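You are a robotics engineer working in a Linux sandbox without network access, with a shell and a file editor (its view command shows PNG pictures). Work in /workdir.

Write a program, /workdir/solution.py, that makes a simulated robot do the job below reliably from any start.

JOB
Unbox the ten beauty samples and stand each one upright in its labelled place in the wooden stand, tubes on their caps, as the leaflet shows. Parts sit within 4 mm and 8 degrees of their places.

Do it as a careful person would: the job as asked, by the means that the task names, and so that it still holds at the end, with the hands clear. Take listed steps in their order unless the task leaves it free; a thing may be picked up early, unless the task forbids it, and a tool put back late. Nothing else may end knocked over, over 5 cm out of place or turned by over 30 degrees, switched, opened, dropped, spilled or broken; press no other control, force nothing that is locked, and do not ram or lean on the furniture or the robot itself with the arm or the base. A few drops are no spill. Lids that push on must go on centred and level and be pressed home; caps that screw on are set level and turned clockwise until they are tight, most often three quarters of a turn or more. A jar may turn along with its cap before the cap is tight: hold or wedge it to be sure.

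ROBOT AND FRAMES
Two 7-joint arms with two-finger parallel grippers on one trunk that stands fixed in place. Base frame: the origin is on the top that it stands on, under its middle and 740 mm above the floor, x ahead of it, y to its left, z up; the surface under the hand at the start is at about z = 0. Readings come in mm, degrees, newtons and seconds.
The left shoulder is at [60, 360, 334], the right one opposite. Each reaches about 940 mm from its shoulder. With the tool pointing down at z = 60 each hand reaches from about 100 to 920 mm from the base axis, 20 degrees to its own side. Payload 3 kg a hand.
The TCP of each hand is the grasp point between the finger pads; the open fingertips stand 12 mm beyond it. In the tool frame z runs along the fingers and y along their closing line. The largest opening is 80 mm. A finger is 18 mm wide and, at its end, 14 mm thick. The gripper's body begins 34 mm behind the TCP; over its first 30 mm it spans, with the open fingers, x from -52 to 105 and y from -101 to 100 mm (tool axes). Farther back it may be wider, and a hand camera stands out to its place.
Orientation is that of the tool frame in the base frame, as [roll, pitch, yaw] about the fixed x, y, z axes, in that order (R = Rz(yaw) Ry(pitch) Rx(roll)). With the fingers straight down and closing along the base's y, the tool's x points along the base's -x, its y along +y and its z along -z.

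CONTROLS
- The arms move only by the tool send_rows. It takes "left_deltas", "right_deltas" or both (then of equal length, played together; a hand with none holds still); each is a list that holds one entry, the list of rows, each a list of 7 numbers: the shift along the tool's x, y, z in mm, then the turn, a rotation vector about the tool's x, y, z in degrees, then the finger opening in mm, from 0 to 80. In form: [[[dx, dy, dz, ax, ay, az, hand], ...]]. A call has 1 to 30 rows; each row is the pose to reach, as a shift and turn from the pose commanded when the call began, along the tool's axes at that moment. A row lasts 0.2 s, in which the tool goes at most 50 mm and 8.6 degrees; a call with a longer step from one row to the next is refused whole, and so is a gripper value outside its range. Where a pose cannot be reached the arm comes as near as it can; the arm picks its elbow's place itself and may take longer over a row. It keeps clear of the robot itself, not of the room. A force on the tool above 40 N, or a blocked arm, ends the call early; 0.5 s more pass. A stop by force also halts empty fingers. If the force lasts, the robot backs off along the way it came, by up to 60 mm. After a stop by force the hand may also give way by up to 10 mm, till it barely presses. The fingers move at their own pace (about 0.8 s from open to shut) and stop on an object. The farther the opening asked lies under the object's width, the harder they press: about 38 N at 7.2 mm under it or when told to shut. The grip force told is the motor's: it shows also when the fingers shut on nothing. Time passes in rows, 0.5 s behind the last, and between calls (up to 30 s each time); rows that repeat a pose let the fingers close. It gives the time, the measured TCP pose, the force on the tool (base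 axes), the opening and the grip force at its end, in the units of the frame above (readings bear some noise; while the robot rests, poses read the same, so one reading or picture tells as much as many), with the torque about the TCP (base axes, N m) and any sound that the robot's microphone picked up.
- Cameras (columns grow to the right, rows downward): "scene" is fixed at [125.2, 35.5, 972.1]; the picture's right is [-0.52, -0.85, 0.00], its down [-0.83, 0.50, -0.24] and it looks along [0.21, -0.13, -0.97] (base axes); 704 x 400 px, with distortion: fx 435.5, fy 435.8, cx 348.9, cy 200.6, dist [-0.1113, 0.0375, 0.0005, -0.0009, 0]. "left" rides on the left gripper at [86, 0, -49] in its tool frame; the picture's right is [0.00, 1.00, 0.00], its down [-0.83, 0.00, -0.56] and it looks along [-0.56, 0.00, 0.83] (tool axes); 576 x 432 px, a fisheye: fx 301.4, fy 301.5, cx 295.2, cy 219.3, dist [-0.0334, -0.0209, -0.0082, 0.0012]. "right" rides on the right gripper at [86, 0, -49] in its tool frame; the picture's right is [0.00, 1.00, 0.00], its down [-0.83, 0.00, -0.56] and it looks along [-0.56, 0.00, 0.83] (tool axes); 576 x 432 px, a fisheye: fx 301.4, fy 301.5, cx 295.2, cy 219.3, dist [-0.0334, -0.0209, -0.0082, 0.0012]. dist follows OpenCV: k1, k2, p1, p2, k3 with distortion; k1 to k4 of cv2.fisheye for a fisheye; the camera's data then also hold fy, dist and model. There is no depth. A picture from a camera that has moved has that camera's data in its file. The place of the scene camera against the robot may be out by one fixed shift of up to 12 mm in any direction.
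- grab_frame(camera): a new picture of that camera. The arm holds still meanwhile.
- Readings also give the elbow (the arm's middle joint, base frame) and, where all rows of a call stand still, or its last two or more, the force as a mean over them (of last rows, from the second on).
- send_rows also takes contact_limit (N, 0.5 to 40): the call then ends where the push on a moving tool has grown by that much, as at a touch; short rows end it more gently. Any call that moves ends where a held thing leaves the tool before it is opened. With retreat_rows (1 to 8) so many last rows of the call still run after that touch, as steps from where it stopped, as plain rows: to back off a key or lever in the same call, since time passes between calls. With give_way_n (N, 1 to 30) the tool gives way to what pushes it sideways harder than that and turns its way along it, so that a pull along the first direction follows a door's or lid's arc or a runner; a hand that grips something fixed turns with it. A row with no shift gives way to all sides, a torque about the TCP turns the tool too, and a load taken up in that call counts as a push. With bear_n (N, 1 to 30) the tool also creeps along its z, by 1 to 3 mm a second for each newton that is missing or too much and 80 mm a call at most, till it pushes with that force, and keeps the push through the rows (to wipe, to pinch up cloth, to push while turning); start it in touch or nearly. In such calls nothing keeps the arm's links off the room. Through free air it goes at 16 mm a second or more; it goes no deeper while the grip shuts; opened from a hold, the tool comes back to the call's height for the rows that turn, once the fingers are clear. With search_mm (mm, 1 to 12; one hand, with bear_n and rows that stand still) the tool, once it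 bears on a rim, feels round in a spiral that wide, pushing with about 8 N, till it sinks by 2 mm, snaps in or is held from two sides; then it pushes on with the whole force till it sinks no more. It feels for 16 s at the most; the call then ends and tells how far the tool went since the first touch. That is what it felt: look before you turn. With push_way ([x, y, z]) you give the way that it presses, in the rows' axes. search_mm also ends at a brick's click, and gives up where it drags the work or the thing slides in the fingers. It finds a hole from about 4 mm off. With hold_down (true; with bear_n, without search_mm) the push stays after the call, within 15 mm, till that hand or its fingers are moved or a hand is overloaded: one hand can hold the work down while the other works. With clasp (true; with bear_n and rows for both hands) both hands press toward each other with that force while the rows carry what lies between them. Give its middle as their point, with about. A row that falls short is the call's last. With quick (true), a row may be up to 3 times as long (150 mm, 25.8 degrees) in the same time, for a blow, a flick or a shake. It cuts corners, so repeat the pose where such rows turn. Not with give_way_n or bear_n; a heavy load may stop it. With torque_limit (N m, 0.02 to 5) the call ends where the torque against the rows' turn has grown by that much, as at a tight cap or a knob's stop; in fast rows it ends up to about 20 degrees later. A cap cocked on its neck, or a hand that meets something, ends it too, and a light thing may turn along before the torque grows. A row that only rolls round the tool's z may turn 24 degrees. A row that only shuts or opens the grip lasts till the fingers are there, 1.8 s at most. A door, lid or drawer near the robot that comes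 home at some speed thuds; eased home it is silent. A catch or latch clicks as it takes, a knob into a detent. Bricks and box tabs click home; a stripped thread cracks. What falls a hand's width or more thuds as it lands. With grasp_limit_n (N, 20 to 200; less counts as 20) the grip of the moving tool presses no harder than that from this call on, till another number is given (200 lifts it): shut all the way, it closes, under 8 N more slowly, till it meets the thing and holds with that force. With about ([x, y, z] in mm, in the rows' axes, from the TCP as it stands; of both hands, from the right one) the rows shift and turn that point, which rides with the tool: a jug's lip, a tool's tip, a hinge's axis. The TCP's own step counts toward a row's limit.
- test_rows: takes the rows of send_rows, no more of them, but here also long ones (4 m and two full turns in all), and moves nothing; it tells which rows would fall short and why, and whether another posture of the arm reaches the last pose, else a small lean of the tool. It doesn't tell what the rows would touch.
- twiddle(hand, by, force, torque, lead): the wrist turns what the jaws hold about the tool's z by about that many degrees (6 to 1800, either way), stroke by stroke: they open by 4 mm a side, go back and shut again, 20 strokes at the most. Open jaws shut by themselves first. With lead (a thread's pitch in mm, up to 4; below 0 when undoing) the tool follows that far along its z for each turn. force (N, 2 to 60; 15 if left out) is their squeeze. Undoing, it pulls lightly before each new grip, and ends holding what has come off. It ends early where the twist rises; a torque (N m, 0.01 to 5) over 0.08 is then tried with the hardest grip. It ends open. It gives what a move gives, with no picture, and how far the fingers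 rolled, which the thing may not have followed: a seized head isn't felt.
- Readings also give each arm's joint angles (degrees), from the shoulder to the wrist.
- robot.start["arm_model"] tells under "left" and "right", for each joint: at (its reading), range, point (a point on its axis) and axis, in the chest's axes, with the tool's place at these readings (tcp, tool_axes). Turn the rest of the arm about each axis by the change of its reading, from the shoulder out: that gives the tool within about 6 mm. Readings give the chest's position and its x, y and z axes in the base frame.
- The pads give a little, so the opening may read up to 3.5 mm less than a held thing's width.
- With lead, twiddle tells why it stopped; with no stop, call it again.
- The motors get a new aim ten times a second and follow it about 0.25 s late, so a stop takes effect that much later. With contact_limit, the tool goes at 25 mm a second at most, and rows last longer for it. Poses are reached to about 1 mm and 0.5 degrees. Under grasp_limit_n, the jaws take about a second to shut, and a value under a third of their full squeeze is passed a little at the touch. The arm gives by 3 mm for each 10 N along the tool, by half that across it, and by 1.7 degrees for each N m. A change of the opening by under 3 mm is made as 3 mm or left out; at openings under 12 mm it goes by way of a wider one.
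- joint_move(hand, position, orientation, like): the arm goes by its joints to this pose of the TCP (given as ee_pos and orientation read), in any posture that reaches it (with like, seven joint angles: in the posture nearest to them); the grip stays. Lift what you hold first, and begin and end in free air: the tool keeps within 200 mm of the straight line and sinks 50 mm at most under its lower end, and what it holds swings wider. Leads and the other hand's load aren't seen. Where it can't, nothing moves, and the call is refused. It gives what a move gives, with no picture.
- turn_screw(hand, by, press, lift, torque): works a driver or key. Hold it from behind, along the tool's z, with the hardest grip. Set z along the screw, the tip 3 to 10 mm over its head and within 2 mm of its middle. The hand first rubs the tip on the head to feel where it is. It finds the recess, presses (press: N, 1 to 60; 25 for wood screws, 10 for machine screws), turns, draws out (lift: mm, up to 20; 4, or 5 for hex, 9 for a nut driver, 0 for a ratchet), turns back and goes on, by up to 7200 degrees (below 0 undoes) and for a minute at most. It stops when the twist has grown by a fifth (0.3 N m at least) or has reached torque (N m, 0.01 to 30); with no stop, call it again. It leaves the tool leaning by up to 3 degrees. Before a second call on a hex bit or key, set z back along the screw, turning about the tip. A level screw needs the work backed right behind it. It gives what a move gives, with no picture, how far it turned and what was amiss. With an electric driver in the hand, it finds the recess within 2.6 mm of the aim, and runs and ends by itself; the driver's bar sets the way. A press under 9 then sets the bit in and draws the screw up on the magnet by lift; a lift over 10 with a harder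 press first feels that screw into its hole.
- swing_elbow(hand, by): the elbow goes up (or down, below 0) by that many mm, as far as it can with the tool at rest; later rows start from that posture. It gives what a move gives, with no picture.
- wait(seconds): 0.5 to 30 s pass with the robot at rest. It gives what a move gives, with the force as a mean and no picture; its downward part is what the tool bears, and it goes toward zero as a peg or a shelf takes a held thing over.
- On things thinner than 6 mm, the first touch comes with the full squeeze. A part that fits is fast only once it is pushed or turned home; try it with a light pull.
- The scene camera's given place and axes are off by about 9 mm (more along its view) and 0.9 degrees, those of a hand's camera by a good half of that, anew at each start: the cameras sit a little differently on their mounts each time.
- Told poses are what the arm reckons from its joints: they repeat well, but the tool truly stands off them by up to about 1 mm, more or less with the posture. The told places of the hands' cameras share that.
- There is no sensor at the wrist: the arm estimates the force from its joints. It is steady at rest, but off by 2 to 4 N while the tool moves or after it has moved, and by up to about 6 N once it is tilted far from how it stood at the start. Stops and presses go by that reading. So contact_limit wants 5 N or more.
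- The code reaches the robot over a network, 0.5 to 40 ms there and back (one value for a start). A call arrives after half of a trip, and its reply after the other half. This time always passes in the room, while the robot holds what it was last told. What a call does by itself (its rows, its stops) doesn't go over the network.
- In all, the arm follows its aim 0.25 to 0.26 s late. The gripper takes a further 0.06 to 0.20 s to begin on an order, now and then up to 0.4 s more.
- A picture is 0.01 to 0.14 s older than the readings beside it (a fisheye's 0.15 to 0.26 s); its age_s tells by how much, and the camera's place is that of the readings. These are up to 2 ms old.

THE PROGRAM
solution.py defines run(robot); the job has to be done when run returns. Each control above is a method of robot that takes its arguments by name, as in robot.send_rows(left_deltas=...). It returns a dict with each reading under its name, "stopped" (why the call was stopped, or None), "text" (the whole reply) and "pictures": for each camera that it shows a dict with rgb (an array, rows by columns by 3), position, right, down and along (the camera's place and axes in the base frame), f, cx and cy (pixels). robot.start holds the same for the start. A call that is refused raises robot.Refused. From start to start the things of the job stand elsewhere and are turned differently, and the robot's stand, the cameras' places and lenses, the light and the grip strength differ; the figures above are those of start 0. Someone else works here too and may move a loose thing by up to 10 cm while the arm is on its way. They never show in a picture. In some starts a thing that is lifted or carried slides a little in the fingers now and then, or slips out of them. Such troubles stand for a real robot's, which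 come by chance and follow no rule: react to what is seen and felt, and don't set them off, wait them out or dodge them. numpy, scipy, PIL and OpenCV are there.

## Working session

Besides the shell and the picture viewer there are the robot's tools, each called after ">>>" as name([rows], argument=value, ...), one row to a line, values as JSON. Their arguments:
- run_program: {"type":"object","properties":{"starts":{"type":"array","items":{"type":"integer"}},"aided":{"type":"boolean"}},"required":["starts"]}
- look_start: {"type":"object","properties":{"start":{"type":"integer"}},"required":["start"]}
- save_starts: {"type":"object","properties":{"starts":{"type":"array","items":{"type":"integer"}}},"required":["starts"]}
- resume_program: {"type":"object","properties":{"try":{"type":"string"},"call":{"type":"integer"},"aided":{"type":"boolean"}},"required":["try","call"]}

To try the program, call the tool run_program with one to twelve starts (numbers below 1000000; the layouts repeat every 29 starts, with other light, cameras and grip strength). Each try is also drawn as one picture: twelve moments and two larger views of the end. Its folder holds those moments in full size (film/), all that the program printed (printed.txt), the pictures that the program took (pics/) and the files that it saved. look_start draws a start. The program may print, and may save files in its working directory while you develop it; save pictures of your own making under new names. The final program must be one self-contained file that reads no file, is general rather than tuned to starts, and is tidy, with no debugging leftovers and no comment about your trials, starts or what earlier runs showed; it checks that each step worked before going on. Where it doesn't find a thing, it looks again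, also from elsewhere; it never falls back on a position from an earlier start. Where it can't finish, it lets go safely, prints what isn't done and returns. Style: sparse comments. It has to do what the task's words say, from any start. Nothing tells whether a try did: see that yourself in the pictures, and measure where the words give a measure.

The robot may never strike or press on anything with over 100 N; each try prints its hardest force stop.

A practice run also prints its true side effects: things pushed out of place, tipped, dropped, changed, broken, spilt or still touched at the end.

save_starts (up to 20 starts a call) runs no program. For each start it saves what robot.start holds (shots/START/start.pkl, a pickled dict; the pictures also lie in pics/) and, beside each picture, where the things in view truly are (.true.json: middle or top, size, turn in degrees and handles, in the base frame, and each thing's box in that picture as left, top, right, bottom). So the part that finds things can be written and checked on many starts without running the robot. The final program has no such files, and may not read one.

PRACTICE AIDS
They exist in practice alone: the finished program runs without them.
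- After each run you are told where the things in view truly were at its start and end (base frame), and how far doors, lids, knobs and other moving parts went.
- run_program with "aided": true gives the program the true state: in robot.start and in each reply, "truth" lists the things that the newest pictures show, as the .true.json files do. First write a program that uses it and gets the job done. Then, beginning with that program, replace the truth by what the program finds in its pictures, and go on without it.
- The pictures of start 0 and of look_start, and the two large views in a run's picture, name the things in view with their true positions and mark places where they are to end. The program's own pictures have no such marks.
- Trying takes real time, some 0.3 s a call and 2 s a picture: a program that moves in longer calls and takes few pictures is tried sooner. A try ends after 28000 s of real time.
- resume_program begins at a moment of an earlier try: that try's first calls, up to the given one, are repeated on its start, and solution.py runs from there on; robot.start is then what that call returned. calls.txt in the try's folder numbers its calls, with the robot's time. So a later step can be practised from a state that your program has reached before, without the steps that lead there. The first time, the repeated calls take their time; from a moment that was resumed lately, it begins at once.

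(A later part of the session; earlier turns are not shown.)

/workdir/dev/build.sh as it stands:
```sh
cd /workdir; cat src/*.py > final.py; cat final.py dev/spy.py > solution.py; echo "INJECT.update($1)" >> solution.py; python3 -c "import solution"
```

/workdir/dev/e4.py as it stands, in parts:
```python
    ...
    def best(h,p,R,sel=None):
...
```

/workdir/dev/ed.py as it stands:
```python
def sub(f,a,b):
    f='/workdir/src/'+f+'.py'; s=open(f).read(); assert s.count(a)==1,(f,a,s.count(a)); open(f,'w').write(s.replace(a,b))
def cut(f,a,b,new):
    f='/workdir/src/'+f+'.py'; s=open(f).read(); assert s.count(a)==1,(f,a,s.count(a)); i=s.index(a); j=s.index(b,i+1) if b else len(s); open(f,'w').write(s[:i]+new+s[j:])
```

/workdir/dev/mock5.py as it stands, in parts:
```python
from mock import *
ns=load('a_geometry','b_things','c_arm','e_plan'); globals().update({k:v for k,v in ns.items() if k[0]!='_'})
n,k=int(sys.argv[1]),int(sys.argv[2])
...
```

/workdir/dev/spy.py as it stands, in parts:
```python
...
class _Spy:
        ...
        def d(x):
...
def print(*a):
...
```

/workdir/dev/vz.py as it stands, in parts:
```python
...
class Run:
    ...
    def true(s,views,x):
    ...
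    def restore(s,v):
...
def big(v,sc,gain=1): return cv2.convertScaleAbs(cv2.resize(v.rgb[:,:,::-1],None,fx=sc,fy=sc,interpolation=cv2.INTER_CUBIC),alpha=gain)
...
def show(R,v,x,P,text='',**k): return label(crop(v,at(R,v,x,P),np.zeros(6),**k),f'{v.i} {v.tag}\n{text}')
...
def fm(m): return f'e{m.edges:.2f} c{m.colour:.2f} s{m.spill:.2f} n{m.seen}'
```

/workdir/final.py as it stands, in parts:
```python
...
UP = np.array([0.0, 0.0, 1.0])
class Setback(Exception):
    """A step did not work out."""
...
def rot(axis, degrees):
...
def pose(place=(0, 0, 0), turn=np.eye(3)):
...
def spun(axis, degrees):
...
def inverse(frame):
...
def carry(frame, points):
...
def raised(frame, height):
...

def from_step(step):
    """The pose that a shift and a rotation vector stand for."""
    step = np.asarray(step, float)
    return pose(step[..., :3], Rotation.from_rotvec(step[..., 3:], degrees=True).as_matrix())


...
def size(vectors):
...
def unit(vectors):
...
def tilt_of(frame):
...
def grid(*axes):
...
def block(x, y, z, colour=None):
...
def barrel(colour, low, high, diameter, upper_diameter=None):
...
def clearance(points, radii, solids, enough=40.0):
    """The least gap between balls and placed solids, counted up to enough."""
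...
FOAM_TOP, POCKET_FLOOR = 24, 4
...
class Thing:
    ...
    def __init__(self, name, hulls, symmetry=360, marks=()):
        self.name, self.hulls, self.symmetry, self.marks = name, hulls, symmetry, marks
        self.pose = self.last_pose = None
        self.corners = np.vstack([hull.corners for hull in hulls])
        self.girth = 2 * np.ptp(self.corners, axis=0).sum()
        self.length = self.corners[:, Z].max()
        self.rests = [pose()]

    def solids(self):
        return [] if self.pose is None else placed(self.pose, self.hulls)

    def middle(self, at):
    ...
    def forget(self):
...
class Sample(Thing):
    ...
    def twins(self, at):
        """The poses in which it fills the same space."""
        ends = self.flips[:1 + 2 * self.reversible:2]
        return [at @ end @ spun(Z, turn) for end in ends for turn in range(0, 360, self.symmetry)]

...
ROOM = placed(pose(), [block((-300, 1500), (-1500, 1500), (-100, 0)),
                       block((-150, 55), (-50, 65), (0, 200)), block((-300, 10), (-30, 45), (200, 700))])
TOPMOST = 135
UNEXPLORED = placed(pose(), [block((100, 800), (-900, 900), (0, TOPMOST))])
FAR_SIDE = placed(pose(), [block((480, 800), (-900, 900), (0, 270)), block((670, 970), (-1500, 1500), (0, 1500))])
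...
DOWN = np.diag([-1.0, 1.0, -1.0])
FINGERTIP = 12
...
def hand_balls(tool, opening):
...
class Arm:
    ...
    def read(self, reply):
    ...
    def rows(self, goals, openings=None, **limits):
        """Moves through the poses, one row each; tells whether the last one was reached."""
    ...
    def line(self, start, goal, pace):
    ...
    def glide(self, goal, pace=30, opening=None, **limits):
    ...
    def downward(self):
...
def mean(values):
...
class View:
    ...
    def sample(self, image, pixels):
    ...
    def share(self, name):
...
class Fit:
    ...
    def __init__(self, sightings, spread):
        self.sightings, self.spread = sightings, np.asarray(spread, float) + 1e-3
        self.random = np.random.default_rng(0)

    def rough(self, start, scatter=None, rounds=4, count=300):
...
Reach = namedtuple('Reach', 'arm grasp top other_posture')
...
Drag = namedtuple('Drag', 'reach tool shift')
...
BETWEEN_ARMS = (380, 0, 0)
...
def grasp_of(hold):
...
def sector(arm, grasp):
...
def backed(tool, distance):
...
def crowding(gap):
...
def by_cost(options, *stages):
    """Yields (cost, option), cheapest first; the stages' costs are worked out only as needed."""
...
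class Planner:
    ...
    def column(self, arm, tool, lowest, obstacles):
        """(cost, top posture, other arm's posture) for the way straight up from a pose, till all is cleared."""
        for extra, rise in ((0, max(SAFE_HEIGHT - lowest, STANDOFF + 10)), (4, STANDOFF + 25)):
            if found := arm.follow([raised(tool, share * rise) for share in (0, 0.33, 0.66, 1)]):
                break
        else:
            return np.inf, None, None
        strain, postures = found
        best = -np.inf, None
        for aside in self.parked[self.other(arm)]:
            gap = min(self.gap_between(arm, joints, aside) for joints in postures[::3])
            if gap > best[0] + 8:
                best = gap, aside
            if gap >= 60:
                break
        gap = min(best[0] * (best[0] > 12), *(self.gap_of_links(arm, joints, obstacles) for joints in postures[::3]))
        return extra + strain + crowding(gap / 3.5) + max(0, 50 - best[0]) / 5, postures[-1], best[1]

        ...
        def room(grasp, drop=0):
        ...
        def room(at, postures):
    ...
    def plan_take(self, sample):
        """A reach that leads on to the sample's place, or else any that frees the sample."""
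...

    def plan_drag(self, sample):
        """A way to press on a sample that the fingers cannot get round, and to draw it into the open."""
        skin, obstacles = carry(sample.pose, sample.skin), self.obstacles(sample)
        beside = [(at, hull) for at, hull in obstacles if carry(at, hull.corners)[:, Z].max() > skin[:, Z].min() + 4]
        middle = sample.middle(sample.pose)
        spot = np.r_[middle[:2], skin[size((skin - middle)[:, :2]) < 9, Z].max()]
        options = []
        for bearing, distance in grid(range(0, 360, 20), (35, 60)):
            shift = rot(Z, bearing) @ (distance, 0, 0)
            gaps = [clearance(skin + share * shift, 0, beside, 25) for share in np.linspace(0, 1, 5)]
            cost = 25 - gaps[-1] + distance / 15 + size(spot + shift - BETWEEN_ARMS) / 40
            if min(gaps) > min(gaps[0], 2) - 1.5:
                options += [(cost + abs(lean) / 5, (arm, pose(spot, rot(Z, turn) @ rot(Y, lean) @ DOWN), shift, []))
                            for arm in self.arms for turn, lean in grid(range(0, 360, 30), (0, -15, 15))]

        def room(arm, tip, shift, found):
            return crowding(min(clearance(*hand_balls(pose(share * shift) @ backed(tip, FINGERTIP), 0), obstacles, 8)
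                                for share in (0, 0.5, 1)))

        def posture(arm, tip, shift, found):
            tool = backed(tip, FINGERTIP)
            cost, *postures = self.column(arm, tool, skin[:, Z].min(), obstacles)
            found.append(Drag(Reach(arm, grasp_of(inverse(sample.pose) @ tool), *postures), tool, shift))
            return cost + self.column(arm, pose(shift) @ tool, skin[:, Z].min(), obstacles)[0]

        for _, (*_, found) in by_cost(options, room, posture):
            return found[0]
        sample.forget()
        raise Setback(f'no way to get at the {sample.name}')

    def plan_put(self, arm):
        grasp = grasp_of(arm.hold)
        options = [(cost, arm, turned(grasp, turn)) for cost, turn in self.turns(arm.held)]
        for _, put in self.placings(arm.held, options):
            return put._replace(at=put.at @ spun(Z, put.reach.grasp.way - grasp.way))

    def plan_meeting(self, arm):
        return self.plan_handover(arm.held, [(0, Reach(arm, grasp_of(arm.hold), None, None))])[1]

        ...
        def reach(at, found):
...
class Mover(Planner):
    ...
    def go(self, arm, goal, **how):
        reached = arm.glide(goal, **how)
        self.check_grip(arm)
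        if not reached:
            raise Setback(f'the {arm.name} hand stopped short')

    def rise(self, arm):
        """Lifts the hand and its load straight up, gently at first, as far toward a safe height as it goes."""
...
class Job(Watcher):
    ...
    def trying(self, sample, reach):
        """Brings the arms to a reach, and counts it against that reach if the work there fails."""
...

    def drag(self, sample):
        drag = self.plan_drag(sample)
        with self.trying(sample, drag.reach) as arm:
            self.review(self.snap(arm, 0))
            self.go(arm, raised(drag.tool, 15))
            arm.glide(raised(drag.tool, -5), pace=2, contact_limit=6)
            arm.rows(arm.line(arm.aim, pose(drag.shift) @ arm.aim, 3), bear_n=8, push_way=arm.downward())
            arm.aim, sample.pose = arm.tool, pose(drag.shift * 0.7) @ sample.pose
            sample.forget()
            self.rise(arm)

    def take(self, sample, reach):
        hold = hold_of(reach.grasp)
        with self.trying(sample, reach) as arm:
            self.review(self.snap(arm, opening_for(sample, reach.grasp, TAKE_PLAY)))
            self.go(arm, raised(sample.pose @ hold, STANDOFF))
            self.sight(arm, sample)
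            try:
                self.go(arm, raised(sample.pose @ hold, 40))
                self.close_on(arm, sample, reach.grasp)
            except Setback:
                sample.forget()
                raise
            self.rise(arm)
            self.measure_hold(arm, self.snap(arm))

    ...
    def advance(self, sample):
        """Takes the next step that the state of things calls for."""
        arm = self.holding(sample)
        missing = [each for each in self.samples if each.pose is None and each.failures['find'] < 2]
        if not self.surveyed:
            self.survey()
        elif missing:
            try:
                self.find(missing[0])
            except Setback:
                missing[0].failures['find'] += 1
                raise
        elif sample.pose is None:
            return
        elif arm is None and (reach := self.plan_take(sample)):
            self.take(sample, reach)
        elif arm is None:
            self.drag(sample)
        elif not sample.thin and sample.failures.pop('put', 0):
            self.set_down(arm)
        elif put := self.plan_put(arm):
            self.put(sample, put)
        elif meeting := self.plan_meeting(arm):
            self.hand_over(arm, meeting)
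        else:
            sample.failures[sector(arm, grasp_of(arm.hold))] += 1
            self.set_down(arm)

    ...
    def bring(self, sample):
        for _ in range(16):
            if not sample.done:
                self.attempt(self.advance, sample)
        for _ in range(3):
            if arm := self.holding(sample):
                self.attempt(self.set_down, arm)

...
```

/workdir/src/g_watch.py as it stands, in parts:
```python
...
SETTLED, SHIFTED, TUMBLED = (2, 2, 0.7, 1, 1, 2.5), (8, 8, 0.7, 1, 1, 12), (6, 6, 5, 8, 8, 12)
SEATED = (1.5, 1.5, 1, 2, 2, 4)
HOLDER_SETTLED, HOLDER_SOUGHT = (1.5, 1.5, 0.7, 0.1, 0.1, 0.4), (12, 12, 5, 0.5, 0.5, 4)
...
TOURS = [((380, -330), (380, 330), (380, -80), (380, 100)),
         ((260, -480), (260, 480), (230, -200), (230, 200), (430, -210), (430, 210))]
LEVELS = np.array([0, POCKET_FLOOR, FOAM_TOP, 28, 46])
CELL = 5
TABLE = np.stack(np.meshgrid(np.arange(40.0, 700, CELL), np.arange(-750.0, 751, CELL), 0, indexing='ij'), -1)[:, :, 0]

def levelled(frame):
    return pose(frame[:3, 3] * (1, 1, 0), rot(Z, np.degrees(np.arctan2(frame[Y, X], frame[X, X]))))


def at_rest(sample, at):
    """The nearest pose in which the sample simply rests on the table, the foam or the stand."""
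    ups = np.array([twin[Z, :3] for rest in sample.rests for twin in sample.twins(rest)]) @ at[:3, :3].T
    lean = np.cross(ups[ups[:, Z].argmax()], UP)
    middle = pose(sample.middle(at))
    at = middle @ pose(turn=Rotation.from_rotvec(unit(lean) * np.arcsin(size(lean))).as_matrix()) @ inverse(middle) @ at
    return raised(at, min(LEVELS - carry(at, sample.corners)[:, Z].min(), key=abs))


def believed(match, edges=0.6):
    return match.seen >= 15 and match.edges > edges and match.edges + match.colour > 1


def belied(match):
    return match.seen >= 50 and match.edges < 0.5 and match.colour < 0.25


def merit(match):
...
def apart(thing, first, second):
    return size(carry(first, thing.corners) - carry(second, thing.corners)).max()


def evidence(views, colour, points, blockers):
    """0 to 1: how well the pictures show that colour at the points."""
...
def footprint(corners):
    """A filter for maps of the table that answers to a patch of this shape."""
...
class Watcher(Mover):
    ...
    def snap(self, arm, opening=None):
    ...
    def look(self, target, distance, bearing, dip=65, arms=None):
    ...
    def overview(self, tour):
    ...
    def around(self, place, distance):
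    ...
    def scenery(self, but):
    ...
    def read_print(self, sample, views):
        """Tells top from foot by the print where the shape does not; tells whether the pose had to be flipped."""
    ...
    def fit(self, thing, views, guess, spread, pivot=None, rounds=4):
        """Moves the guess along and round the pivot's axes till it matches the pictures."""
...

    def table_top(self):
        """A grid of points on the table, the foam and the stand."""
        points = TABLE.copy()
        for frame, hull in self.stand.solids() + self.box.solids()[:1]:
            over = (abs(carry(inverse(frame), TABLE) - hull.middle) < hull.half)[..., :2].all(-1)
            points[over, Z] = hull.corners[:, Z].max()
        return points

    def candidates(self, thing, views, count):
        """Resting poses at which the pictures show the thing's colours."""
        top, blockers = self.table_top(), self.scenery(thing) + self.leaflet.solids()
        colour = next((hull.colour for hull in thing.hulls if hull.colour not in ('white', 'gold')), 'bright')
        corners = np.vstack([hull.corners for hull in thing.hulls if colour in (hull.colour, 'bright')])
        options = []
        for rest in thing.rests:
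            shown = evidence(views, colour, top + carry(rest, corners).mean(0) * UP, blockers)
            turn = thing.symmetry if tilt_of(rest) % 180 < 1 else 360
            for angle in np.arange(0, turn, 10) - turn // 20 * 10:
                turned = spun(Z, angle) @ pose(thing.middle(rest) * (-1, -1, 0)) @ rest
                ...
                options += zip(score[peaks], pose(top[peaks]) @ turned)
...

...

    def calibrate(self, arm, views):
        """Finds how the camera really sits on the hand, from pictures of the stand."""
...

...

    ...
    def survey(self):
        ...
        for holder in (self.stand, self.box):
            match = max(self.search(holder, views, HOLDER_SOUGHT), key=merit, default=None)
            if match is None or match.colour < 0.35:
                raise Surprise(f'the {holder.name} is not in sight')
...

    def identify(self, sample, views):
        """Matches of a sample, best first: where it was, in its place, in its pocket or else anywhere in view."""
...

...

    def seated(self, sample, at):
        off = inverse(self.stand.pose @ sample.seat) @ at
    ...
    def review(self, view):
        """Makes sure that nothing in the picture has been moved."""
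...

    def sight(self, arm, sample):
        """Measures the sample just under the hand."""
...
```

```bash
cd /workdir; cat > dev/e15.py <<'EOF'
from ed import *
sub('b_things',"""                       block((-150, 55), (-50, 65), (0, 200)), block((-300, 10), (-30, 45), (200, 700))])
""","""                       block((-150, 55), (-50, 65), (0, 200)), block((-300, 10), (-30, 45), (200, 700))])
ARM_BASE = barrel(None, 0, 130, 200)
""")
sub('e_plan',"""        self.random = np.random.default_rng(0)
        self.parked""","""        self.room += [(pose(arm.shoulder * (1, 1, 0) - (10, 0, 0)), ARM_BASE) for arm in self.arms]
        self.random = np.random.default_rng(0)
        self.parked""")
sub('e_plan',"best[0] * (best[0] > 12)","best[0]")
sub('b_things',"""        return [at @ end @ spun(Z, turn) for end in ends for turn in range(0, 360, self.symmetry)]""","""        return np.array([at @ end @ spun(Z, turn) for end in ends for turn in range(0, 360, self.symmetry)])""")
sub('b_things',"""        self.rests = [pose()]
""","""        self.rests = [pose()]
        self.colour = next((hull.colour for hull in hulls if hull.colour not in ('white', 'gold')), 'white')
        self.coloured = [hull for hull in hulls if hull.colour == self.colour]
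""")
sub('g_watch',"""    return size(carry(first, thing.corners) - carry(second, thing.corners)).max()
""","""    return size(carry(first, thing.corners) - carry(second, thing.corners)).max(-1).min()


def distinct(thing, poses, count, twins=lambda at: at):
    found = []
    for at in poses:
        if len(found) < count and all(apart(thing, twins(at), other) > thing.girth / 12 for other in found):
            found.append(at)
    return found
""")
sub('g_watch',"""def belied(""","""def sure(sample, match, edges):
    return believed(match, edges + 0.3 * match.spill * (sample.colour != 'white'))


def belied(""")
cut('g_watch',"    def candidates(","    def calibrate(","""    def resting_poses(self, thing, views):
        \"\"\"Poses at rest in which the pictures show the thing's colour, best first.\"\"\"
        top, blockers = self.table_top(), self.scenery(thing) + self.leaflet.solids() + self.room[1:]
        corners = np.vstack([hull.corners for hull in thing.coloured])
        options = []
        for rest in thing.rests:
            points = top + carry(rest, corners).mean(0) * UP
            shown = evidence(views, thing.colour, points, blockers)
            if thing.colour == 'white':
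                shown = np.where(top[..., Z] > 0, shown, evidence(views, 'bright', points, blockers))
            turn = thing.symmetry if tilt_of(rest) % 180 < 1 else 360
            for angle in np.arange(0, turn, 10) - turn // 20 * 10:
                turned = spun(Z, angle) @ pose(thing.middle(rest) * (-1, -1, 0)) @ rest
                score = cv2.filter2D(shown, -1, footprint(carry(turned, corners)))
                peaks = (score == cv2.dilate(score, np.ones((9, 9)))) & (score > max(0.4 * score.max(), 0.02))
                options += zip(score[peaks], pose(top[peaks]) @ turned)
        return [at for _, at in sorted(options, key=lambda option: -option[0])]

    def leaning_poses(self, sample, views, place):
        \"\"\"Poses of any attitude near the place in which all pictures show the sample's colour, best first.\"\"\"
        shape, corner = np.array([50, 50, 36]), place * (1, 1, 0) - (100, 100, 0)
        cells = corner + 4 * grid(*map(range, shape))
        shown = evidence(views, sample.colour, cells, self.scenery(sample)).reshape(shape) ** 3
        points = np.vstack([hull.skin(sample.girth / 35)[0] for hull in sample.coloured])
        centre = points.mean(0)

        def scores(poses):
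            index = np.int32((carry(poses, 0.9 * (points - centre)) - corner) / 4 + 0.5).clip(0, shape - 1)
            return shown[tuple(np.moveaxis(index, -1, 0))].mean(-1)

        poses = pose(self.random.choice(cells, 6000, p=shown.ravel() ** 2 / (shown ** 2).sum()),
                     Rotation.random(6000, self.random).as_matrix())
        poses = poses[np.argsort(-scores(poses))[:150]]
        for scatter in (9, 7, 5, 4, 3, 2):
            trials = poses[:, None] @ from_step(self.random.normal(0, scatter, (30, 6)) * (np.arange(30) > 0)[:, None])
            poses = trials[np.arange(len(poses)), scores(trials).argmax(1)]
        return poses[np.argsort(-scores(poses))] @ pose(-centre)

    def search(self, thing, views, guesses, spread):
        return [self.fit(thing, views, guess, spread, rounds=5) for guess in guesses]

""")
sub('g_watch',"""            match = max(self.search(holder, views, HOLDER_SOUGHT), key=merit, default=None)
""","""            guesses = distinct(holder, self.resting_poses(holder, views), 6)
            match = max(self.search(holder, views, guesses, HOLDER_SOUGHT), key=merit, default=None)
""")
cut('g_watch',"    def identify(","    def seated(","""    def plausible(self, sample, match):
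        solids = self.room + self.leaflet.solids() + self.wall.solids()
        return match.seen > 120 and clearance(carry(match.pose, sample.corners), 0, solids) > -8

    def identify(self, sample, views, leaning_near=None):
        \"\"\"Matches of a sample, best first: in its pocket, in its place, where it was or else anywhere in view.\"\"\"
        matches = [self.fit(sample, views, self.box.pose @ sample.packed, SETTLED)]
        matches += [self.fit(sample, views, self.stand.pose @ sample.seat @ spun(Z, turn), (*SEATED[:5], 15))
                    for turn in range(0, sample.symmetry, 45)]
        askew = self.search(sample, views, [sample.last_pose] * (sample.last_pose is not None), TUMBLED)
        if not any(sure(sample, match, 0.8) and match.seen > 120 for match in matches + askew):
            guesses = distinct(sample, self.resting_poses(sample, views), 8, sample.twins)
            if leaning_near is not None:
                guesses += distinct(sample, self.leaning_poses(sample, views, leaning_near), 10, sample.twins)
            askew += self.search(sample, views, guesses, TUMBLED)
        if askew := [match for match in askew if self.plausible(sample, match)]:
            flat = self.fit(sample, views, at_rest(sample, max(askew, key=merit).pose), SETTLED)
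            matches += [flat] * self.plausible(sample, flat)
        ranked = [(merit(match) + 0.07, match) for match in matches] + [(merit(match), match) for match in askew]
        return [match for _, match in sorted(ranked, key=lambda pair: -pair[0])]

    def clues(self, sample, place):
        \"\"\"Yields places at which to look closely for a sample: the given one, then any that wider looks suggest.\"\"\"
        yield place
        for tour in TOURS:
            tried = []
            for match in self.identify(sample, self.reviewed(self.overview(tour))):
                place = sample.middle(match.pose)
                if believed(match, 0.45) and len(tried) < 3 and all(size(place - other) > 40 for other in tried):
                    tried.append(place)
                    sample.last_pose = match.pose
                    yield place

    def examine(self, sample, place, leads=1):
        \"\"\"The sample's pose from close pictures of the place or of a spot that they point to, or None.\"\"\"
        views = self.reviewed(self.around(place, 250))
        match = self.identify(sample, views)[0]
        if size(sample.middle(match.pose) - place) > 50 and believed(match, 0.5) and leads:
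            sample.last_pose = match.pose
            return self.examine(sample, sample.middle(match.pose), leads - 1)
        if not sure(sample, match, 0.78):
            views += [self.look(place, 250, bearing, 55) for bearing in (85, -85)]
            match = self.identify(sample, views, place)[0]
        return match.pose if size(sample.middle(match.pose) - place) < 70 and sure(sample, match, 0.64) else None, views

    def find(self, sample):
        before = self.box.pose @ sample.packed if sample.last_pose is None else sample.last_pose
        for place in self.clues(sample, np.minimum(sample.middle(before), (np.inf, np.inf, 70))):
            with suppress(Setback):
                found, views = self.examine(sample, place)
                if found is not None:
                    sample.pose = max(sample.twins(found), key=lambda twin: np.sum(twin[:3, :3] * before[:3, :3]))
                    sample.ink *= apart(sample, sample.pose, before) < 15
                    self.read_print(sample, views)
                    sample.done = self.seated(sample, sample.pose)
                    return
        raise Setback(f'the {sample.name} is nowhere to be seen')

""")
sub('g_watch',"""    def sight(self""","""    def reviewed(self, views):
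        for view in views:
            self.review(view)
        return views

    def sight(self""")
cut('e_plan',"    def plan_drag(","    def plan_put(","""    def plan_drag(self, sample):
        \"\"\"A way to press on a sample that the fingers cannot get round, and to draw it into the open.\"\"\"
        skin, obstacles = carry(sample.pose, sample.skin), self.obstacles(sample)
        lowest = skin[:, Z].min()
        beside = [(at, hull) for at, hull in obstacles if carry(at, hull.corners)[:, Z].max() > lowest + 6]
        spots = [np.r_[spot[:2], skin[size((skin - spot)[:, :2]) < 12, Z].max()]
                 for spot in carry(sample.pose, np.outer((0.5, 0.25, 0.75), sample.length * UP))]
        options = []
        for bearing, distance in grid(range(0, 360, 15), (35, 60, 100)):
            shift = levelled(self.stand.pose)[:3, :3] @ rot(Z, bearing) @ (distance, 0, 0)
            gaps = [clearance(skin + share * shift, 0, beside, 25) for share in np.linspace(0, 1, 7)]
            cost = 25 - gaps[-1] + distance / 15 + size(spots[0] + shift - BETWEEN_ARMS) / 60
            if min(gaps) > min(gaps[0], 2) - 3:
                options += [(cost + abs(lean) / 6 + 3 * bool(index), (spots[int(index)], turn, lean, shift, []))
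                            for index, turn, lean in grid(range(3), range(0, 360, 30), (0, -15, 15, -30, 30))]

        def pressing(spot, turn, lean):
            return backed(pose(spot, rot(Z, turn) @ rot(Y, lean) @ DOWN), FINGERTIP)

        def room_after(share):
            return lambda spot, turn, lean, shift, _: crowding(
                clearance(*hand_balls(pose(share * shift) @ pressing(spot, turn, lean), 0), obstacles, 8)) / 3

        def posture(spot, turn, lean, shift, found):
            tool = pressing(spot, turn, lean)
            grasp = grasp_of(inverse(sample.pose) @ tool)
            for arm in self.arms:
                cost, *postures = self.column(arm, tool, lowest, obstacles)
                cost += self.column(arm, pose(shift) @ tool, lowest, obstacles)[0] + 10 * sample.failures[sector(arm, grasp)]
                found.append((cost, Drag(Reach(arm, grasp, *postures), tool, shift)))
            found.sort(key=lambda pair: pair[0])
            return found[0][0] / 2

        for _, (*_, found) in by_cost(options, room_after(0), room_after(1), room_after(0.5), posture):
            return found[0][1]
        raise Setback(f'no way to get at the {sample.name}')

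""")
s=open('/workdir/src/g_watch.py').read()
i=s.index('def levelled'); j=s.index('def at_rest'); lev=s[i:j]; open('/workdir/src/g_watch.py','w').write(s[:i]+s[j:])
sub('a_geometry',"def from_step(",lev+"def from_step(")
cut('h_job',"    def drag(","    def take(","""    def drag(self, sample):
        sample.failures['stuck'] += 1
        try:
            drag = self.plan_drag(sample)
            with self.trying(sample, drag.reach) as arm:
                self.review(self.snap(arm, 0))
                self.go(arm, raised(drag.tool, 12), pace=8, contact_limit=8)
                arm.glide(raised(drag.tool, -5), pace=2, contact_limit=6)
                arm.rows(arm.line(arm.aim, pose(drag.shift) @ arm.aim, 3), bear_n=8, push_way=arm.downward())
                arm.aim, sample.pose = arm.tool, pose(0.7 * drag.shift) @ sample.pose
                self.rise(arm)
        finally:
            sample.forget()

""")
sub('f_moves',"""        reached = arm.glide(goal, **how)
""","""        if any(sample.pose is None for sample in self.samples):
            how.setdefault('contact_limit', 10)
        reached = arm.glide(goal, **how)
""")
sub('h_job',"""        elif sample.pose is None:
            return
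""","""        elif sample.pose is None or sample.failures['stuck'] >= 4:
            return
""")
sub('h_job',"""        for _ in range(16):
            if not sample.done:
""","""        sample.failures['stuck'] = 0
        for _ in range(24):
            if not sample.done:
""")
EOF
dev/py dev/e15.py; sh dev/build.sh
cat > dev/t28.py <<'EOF'
from vz import *
from why import why
def go(name,k,idx,lean=False,plan=True):
    R=Run(name); J=R.J; x=J.samples[k]
    vs=[R.view(i) for i in idx]; R.restore(vs[-1]); x.pose=None; x.last_pose=None; T=R.true(vs,x); t=time.time()
    ms=J.identify(x,vs,np.array(T['centre'])+(20,-20,0) if lean else None); print(name,x.name,T['centre'],T['tilt'],[(fm(m),x.middle(m.pose).round(),round(tilt_of(m.pose))) for m in ms[:3]],f'{time.time()-t:.1f}s')
    x.pose=ms[0].pose
    if plan:
        t=time.time(); r=J.plan_take(x); print('  take',r and (r.arm.name,np.array(r.grasp)),f'{time.time()-t:.1f}s')
        if not r:
            t=time.time()
            try: d=J.plan_drag(x); print('  drag',d.reach.arm.name,d.tool[:3,3],d.tool[:3,2],d.shift,f'{time.time()-t:.1f}s')
            except Setback as e: print('  ',e,time.time()-t)
    return [show(R,v,x,x.pose,H=260,W=300) for v in vs[:2]]
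if __name__=='__main__':
    ims=go('019_start154',0,(17,18,25,26),True)+go('019_start146',9,(101,102))+go('019_start147',1,(27,28))+go('019_start147',2,(46,47))+go('019_start150',7,(80,81))
    cv2.imwrite('v/a.png',np.vstack([np.hstack(ims[::2]),np.hstack(ims[1::2])]))
EOF
dev/py dev/t28.py
```

```text
Traceback (most recent call last):
  File "/workdir/dev/t28.py", line 16, in <module>
    ims=go('019_start154',0,(17,18,25,26),True)+go('019_start146',9,(101,102))+go('019_start147',1,(27,28))+go('019_start147',2,(46,47))+go('019_start150',7,(80,81))
        ~~^^^^^^^^^^^^^^^^^^^^^^^^^^^^^^^^^^^^^
  File "/workdir/dev/t28.py", line 6, in go
    ms=J.identify(x,vs,np.array(T['centre'])+(20,-20,0) if lean else None); print(name,x.name,T['centre'],T['tilt'],[(fm(m),x.middle(m.pose).round(),round(tilt_of(m.pose))) for m in ms[:3]],f'{time.time()-t:.1f}s')
  File "/workdir/src/g_watch.py", line 302, in identify
    matches += [flat] * self.plausible(sample, flat)
               ~~~~~~~^~~~~~~~~~~~~~~~~~~~~~~~~~~~~~
TypeError: can't multiply sequence by non-int of type 'numpy.bool'
```

```bash
cd /workdir; sed -i 's/matches += \[flat\] \* self.plausible(sample, flat)/matches += [flat] if self.plausible(sample, flat) else []/' src/g_watch.py; dev/py dev/t28.py
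```

```text
019_start154 large sachet [439.0, -5.0, 67.0] 93 [('e0.56 c0.87 s0.23 n601', array([452.,  24.,  53.]), 2), ('e0.60 c0.93 s0.22 n589', array([455.,  23.,  62.]), 10), ('e0.62 c0.81 s0.38 n811', array([412.,   5.,  54.]), 9)] 9.2s
  take ('right', array([90, 10, 96,  0,  0])) 0.3s
019_start146 serum carton [231.0, 38.0, 34.0] 90 [('e0.58 c0.81 s0.42 n244', array([372., -75.,  80.]), 35), ('e0.53 c0.70 s0.28 n271', array([363., -70.,  88.]), 43), ('e0.66 c0.71 s0.70 n155', array([446., 112.,  68.]), 6)] 3.1s
  take ('left', array([270,   0,  72,   0,   0])) 1.0s
019_start147 small sachet [476.0, -82.0, 3.0] 90 [('e0.85 c0.71 s0.31 n356', array([476., -83.,   6.]), 91), ('e0.86 c0.71 s0.29 n356', array([476., -83.,   6.]), 92), ('e0.86 c0.69 s0.29 n390', array([476., -83.,   6.]), 88)] 2.6s
  take None 2.6s
   no way to get at the small sachet 0.6642072200775146
019_start147 shampoo can [477.0, -112.0, 22.0] 95 [('e0.84 c0.85 s0.32 n497', array([ 478., -113.,   17.]), 92), ('e0.81 c0.87 s0.30 n509', array([ 477., -114.,   19.]), 97), ('e0.82 c0.81 s0.30 n502', array([ 477., -114.,   19.]), 97)] 2.4s
  take None 24.6s
  drag left [ 480.05 -139.69   46.5 ] [ 0.  0. -1.] [  -0.47 -100.      0.  ] 0.5s
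019_start150 lipstick [294.0, -200.0, 38.0] 90 [('e0.93 c0.68 s0.37 n316', array([ 295., -200.,   38.]), 91), ('e0.93 c0.68 s0.36 n290', array([ 295., -200.,   38.]), 90), ('e0.93 c0.67 s0.37 n336', array([ 295., -200.,   38.]), 91)] 2.5s
  take None 2.3s
   no way to get at the lipstick 0.6301579475402832
```

View /workdir/v/a.png

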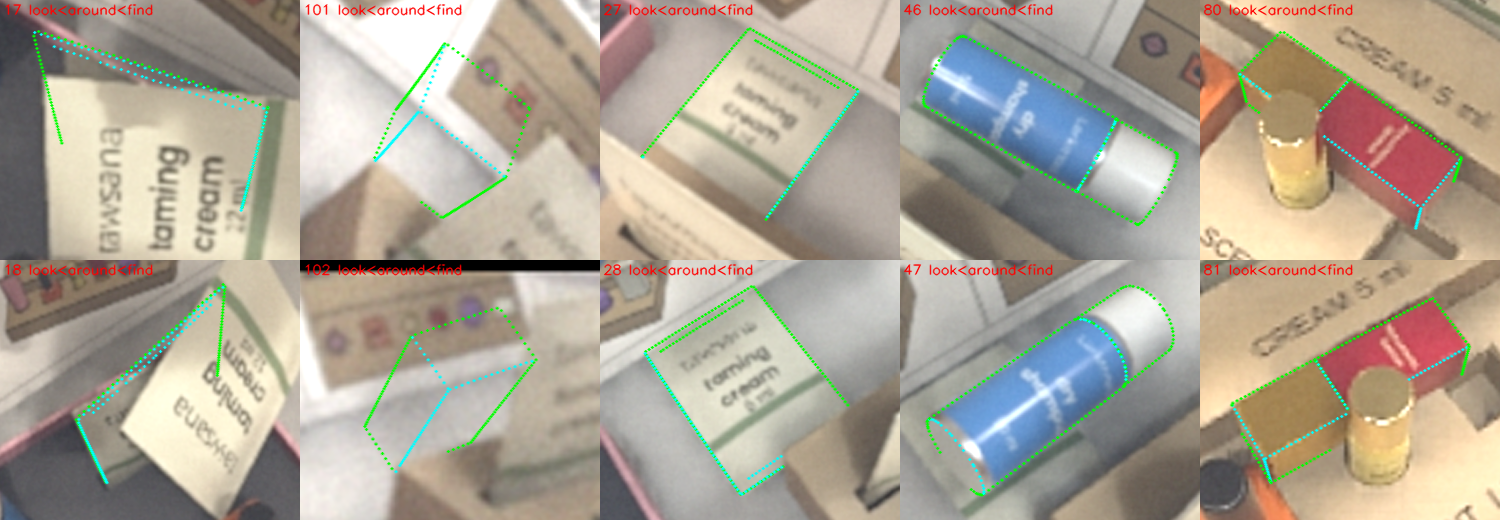

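```bash
cd /workdir; cat > dev/e16.py <<'EOF'
from ed import *
cut('g_watch',"def at_rest(","def believed(","""def at_rest(sample, at, level):
    \"\"\"The nearest pose in which the sample simply rests on a surface at that level.\"\"\"
    ups = np.vstack([sample.twins(rest)[:, Z, :3] for rest in sample.rests]) @ at[:3, :3].T
    lean = np.cross(ups[ups[:, Z].argmax()], UP)
    middle = pose(sample.middle(at))
    at = middle @ pose(turn=Rotation.from_rotvec(unit(lean) * np.arcsin(size(lean))).as_matrix()) @ inverse(middle) @ at
    return raised(at, level - carry(at, sample.corners)[:, Z].min())


""")
sub('g_watch',"LEVELS = np.array([0, POCKET_FLOOR, FOAM_TOP, 28, 46])\n","")
cut('g_watch',"    def table_top(","    def resting_poses(","""    def onto_top(self, points):
        \"\"\"The points under these on the table, the foam or the stand.\"\"\"
        points = points * (1, 1, 0)
        for frame, hull in self.stand.solids() + self.box.solids()[:1]:
            over = (abs(carry(inverse(frame), points) - hull.middle) < hull.half)[..., :2].all(-1)
            points[over, Z] = hull.corners[:, Z].max()
        return points

""")
sub('g_watch',"self.table_top(), self.scenery","self.onto_top(TABLE), self.scenery")
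sub('g_watch',"""            flat = self.fit(sample, views, at_rest(sample, max(askew, key=merit).pose), SETTLED)
""","""            best = max(askew, key=merit).pose
            flat = self.fit(sample, views, at_rest(sample, best, self.onto_top(sample.middle(best)[None])[0, Z]), SETTLED)
""")
EOF
dev/py dev/e16.py; cat > dev/t32.py <<'EOF'
from vz import *
R=Run('019_start146'); J=R.J; x=J.samples[9]; vs=[R.view(i) for i in (101,102)]; R.restore(vs[-1]); x.pose=None
print([x.middle(p).round() for p in distinct(x,J.resting_poses(x,vs),8,x.twins)])
ims=[big(v,.8)[::-1,::-1] for v in vs]
R=Run('019_start154'); J=R.J; x=J.samples[0]; vs=[R.view(i) for i in (17,18)]; R.restore(vs[-1]); x.pose=None
P=distinct(x,J.leaning_poses(x,vs,np.array([450,-20,60.])),30,x.twins); print([(x.middle(p).round(),round(tilt_of(p))) for p in P[:10]])
for i,p in enumerate(P):
    m=J.fit(x,vs,p,TUMBLED,rounds=5)
    if m.edges>.65: print(i,fm(m),x.middle(m.pose),tilt_of(m.pose))
ims+=[cv2.resize(cv2.cvtColor((v.share('cream').astype(float)*(1-v.share('wood'))*255).astype(np.uint8),cv2.COLOR_GRAY2BGR),ims[0].shape[1::-1])[::-1,::-1] for v in vs[:1]]
cv2.imwrite('v/a.png',np.hstack(ims))
R=Run('019_start150'); J=R.J; x=J.samples[7]; vs=[R.view(i) for i in (80,81)]; R.restore(vs[-1]); x.pose=J.identify(x,vs)[0].pose
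skin=carry(x.pose,x.skin); O=J.obstacles(x); beside=[(a,h) for a,h in O if carry(a,h.corners)[:,2].max()>skin[:,2].min()+6]
for b in (90,270): print([round(clearance(skin+s*rot(Z,b)@(60,0,0),0,beside,25),1) for s in np.linspace(0,1,7)])
spot=np.r_[x.middle(x.pose)[:2],48]
for turn in (0,180):
  for lean in(0,-15,15,-30,30):
    b=hand_balls(backed(pose(spot,rot(Z,turn)@rot(Y,lean)@DOWN),12),0); cl=[clearance(*b,[s]) for s in O]; print(turn,lean,round(min(cl),1),np.argmin(cl),O[np.argmin(cl)][1].colour)
EOF
dev/py dev/t32.py
```

```text
[array([370., -85.,  84.]), array([365., -80.,  84.]), array([420., 250.,  62.]), array([415., 255.,  62.]), array([420., 220.,  62.]), array([415., 125.,  62.]), array([415.,  30.,  62.]), array([410.,   0.,  62.])]
[(array([429.,  13.,  85.]), 150), (array([428.,  10.,  73.]), 168), (array([434.,  10.,  71.]), 61), (array([429.,  22.,  81.]), 166), (array([426.,   3.,  76.]), 19), (array([434.,   6.,  66.]), 94), (array([431.,  21.,  74.]), 148), (array([429.,  13.,  73.]), 63), (array([422.,  -5.,  86.]), 152), (array([431.,   7.,  88.]), 104)]
3 e0.69 c0.73 s0.39 n613 [445.77  15.9   84.15] 151.2015399696094
6 e0.66 c0.78 s0.57 n579 [444.12  23.9   84.03] 156.91131724138305
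8 e0.67 c0.74 s0.31 n496 [410.41   6.49  73.63] 174.22655108291895
15 e0.71 c0.78 s0.35 n368 [429.78   5.47  54.97] 27.583003537632212
17 e0.82 c0.84 s0.27 n582 [438.28  -4.57  68.56] 92.87075181296095
[np.float64(-0.9), np.float64(-3.5), np.float64(-4.1), np.float64(-4.6), np.float64(-5.1), np.float64(-5.5), np.float64(-6.0)]
[np.float64(-0.9), np.float64(-0.9), np.float64(-0.9), np.float64(-0.8), np.float64(-0.8), np.float64(-0.8), np.float64(-0.8)]
0 0 -0.9 24 pink
0 -15 -3.7 28 gold
0 15 -7.8 20 white
0 -30 -7.8 28 gold
0 30 -13.5 19 blue
180 0 -0.9 24 pink
180 -15 -9.1 20 white
180 15 -3.7 28 gold
180 -30 -12.7 19 blue
180 30 -7.7 28 gold
```

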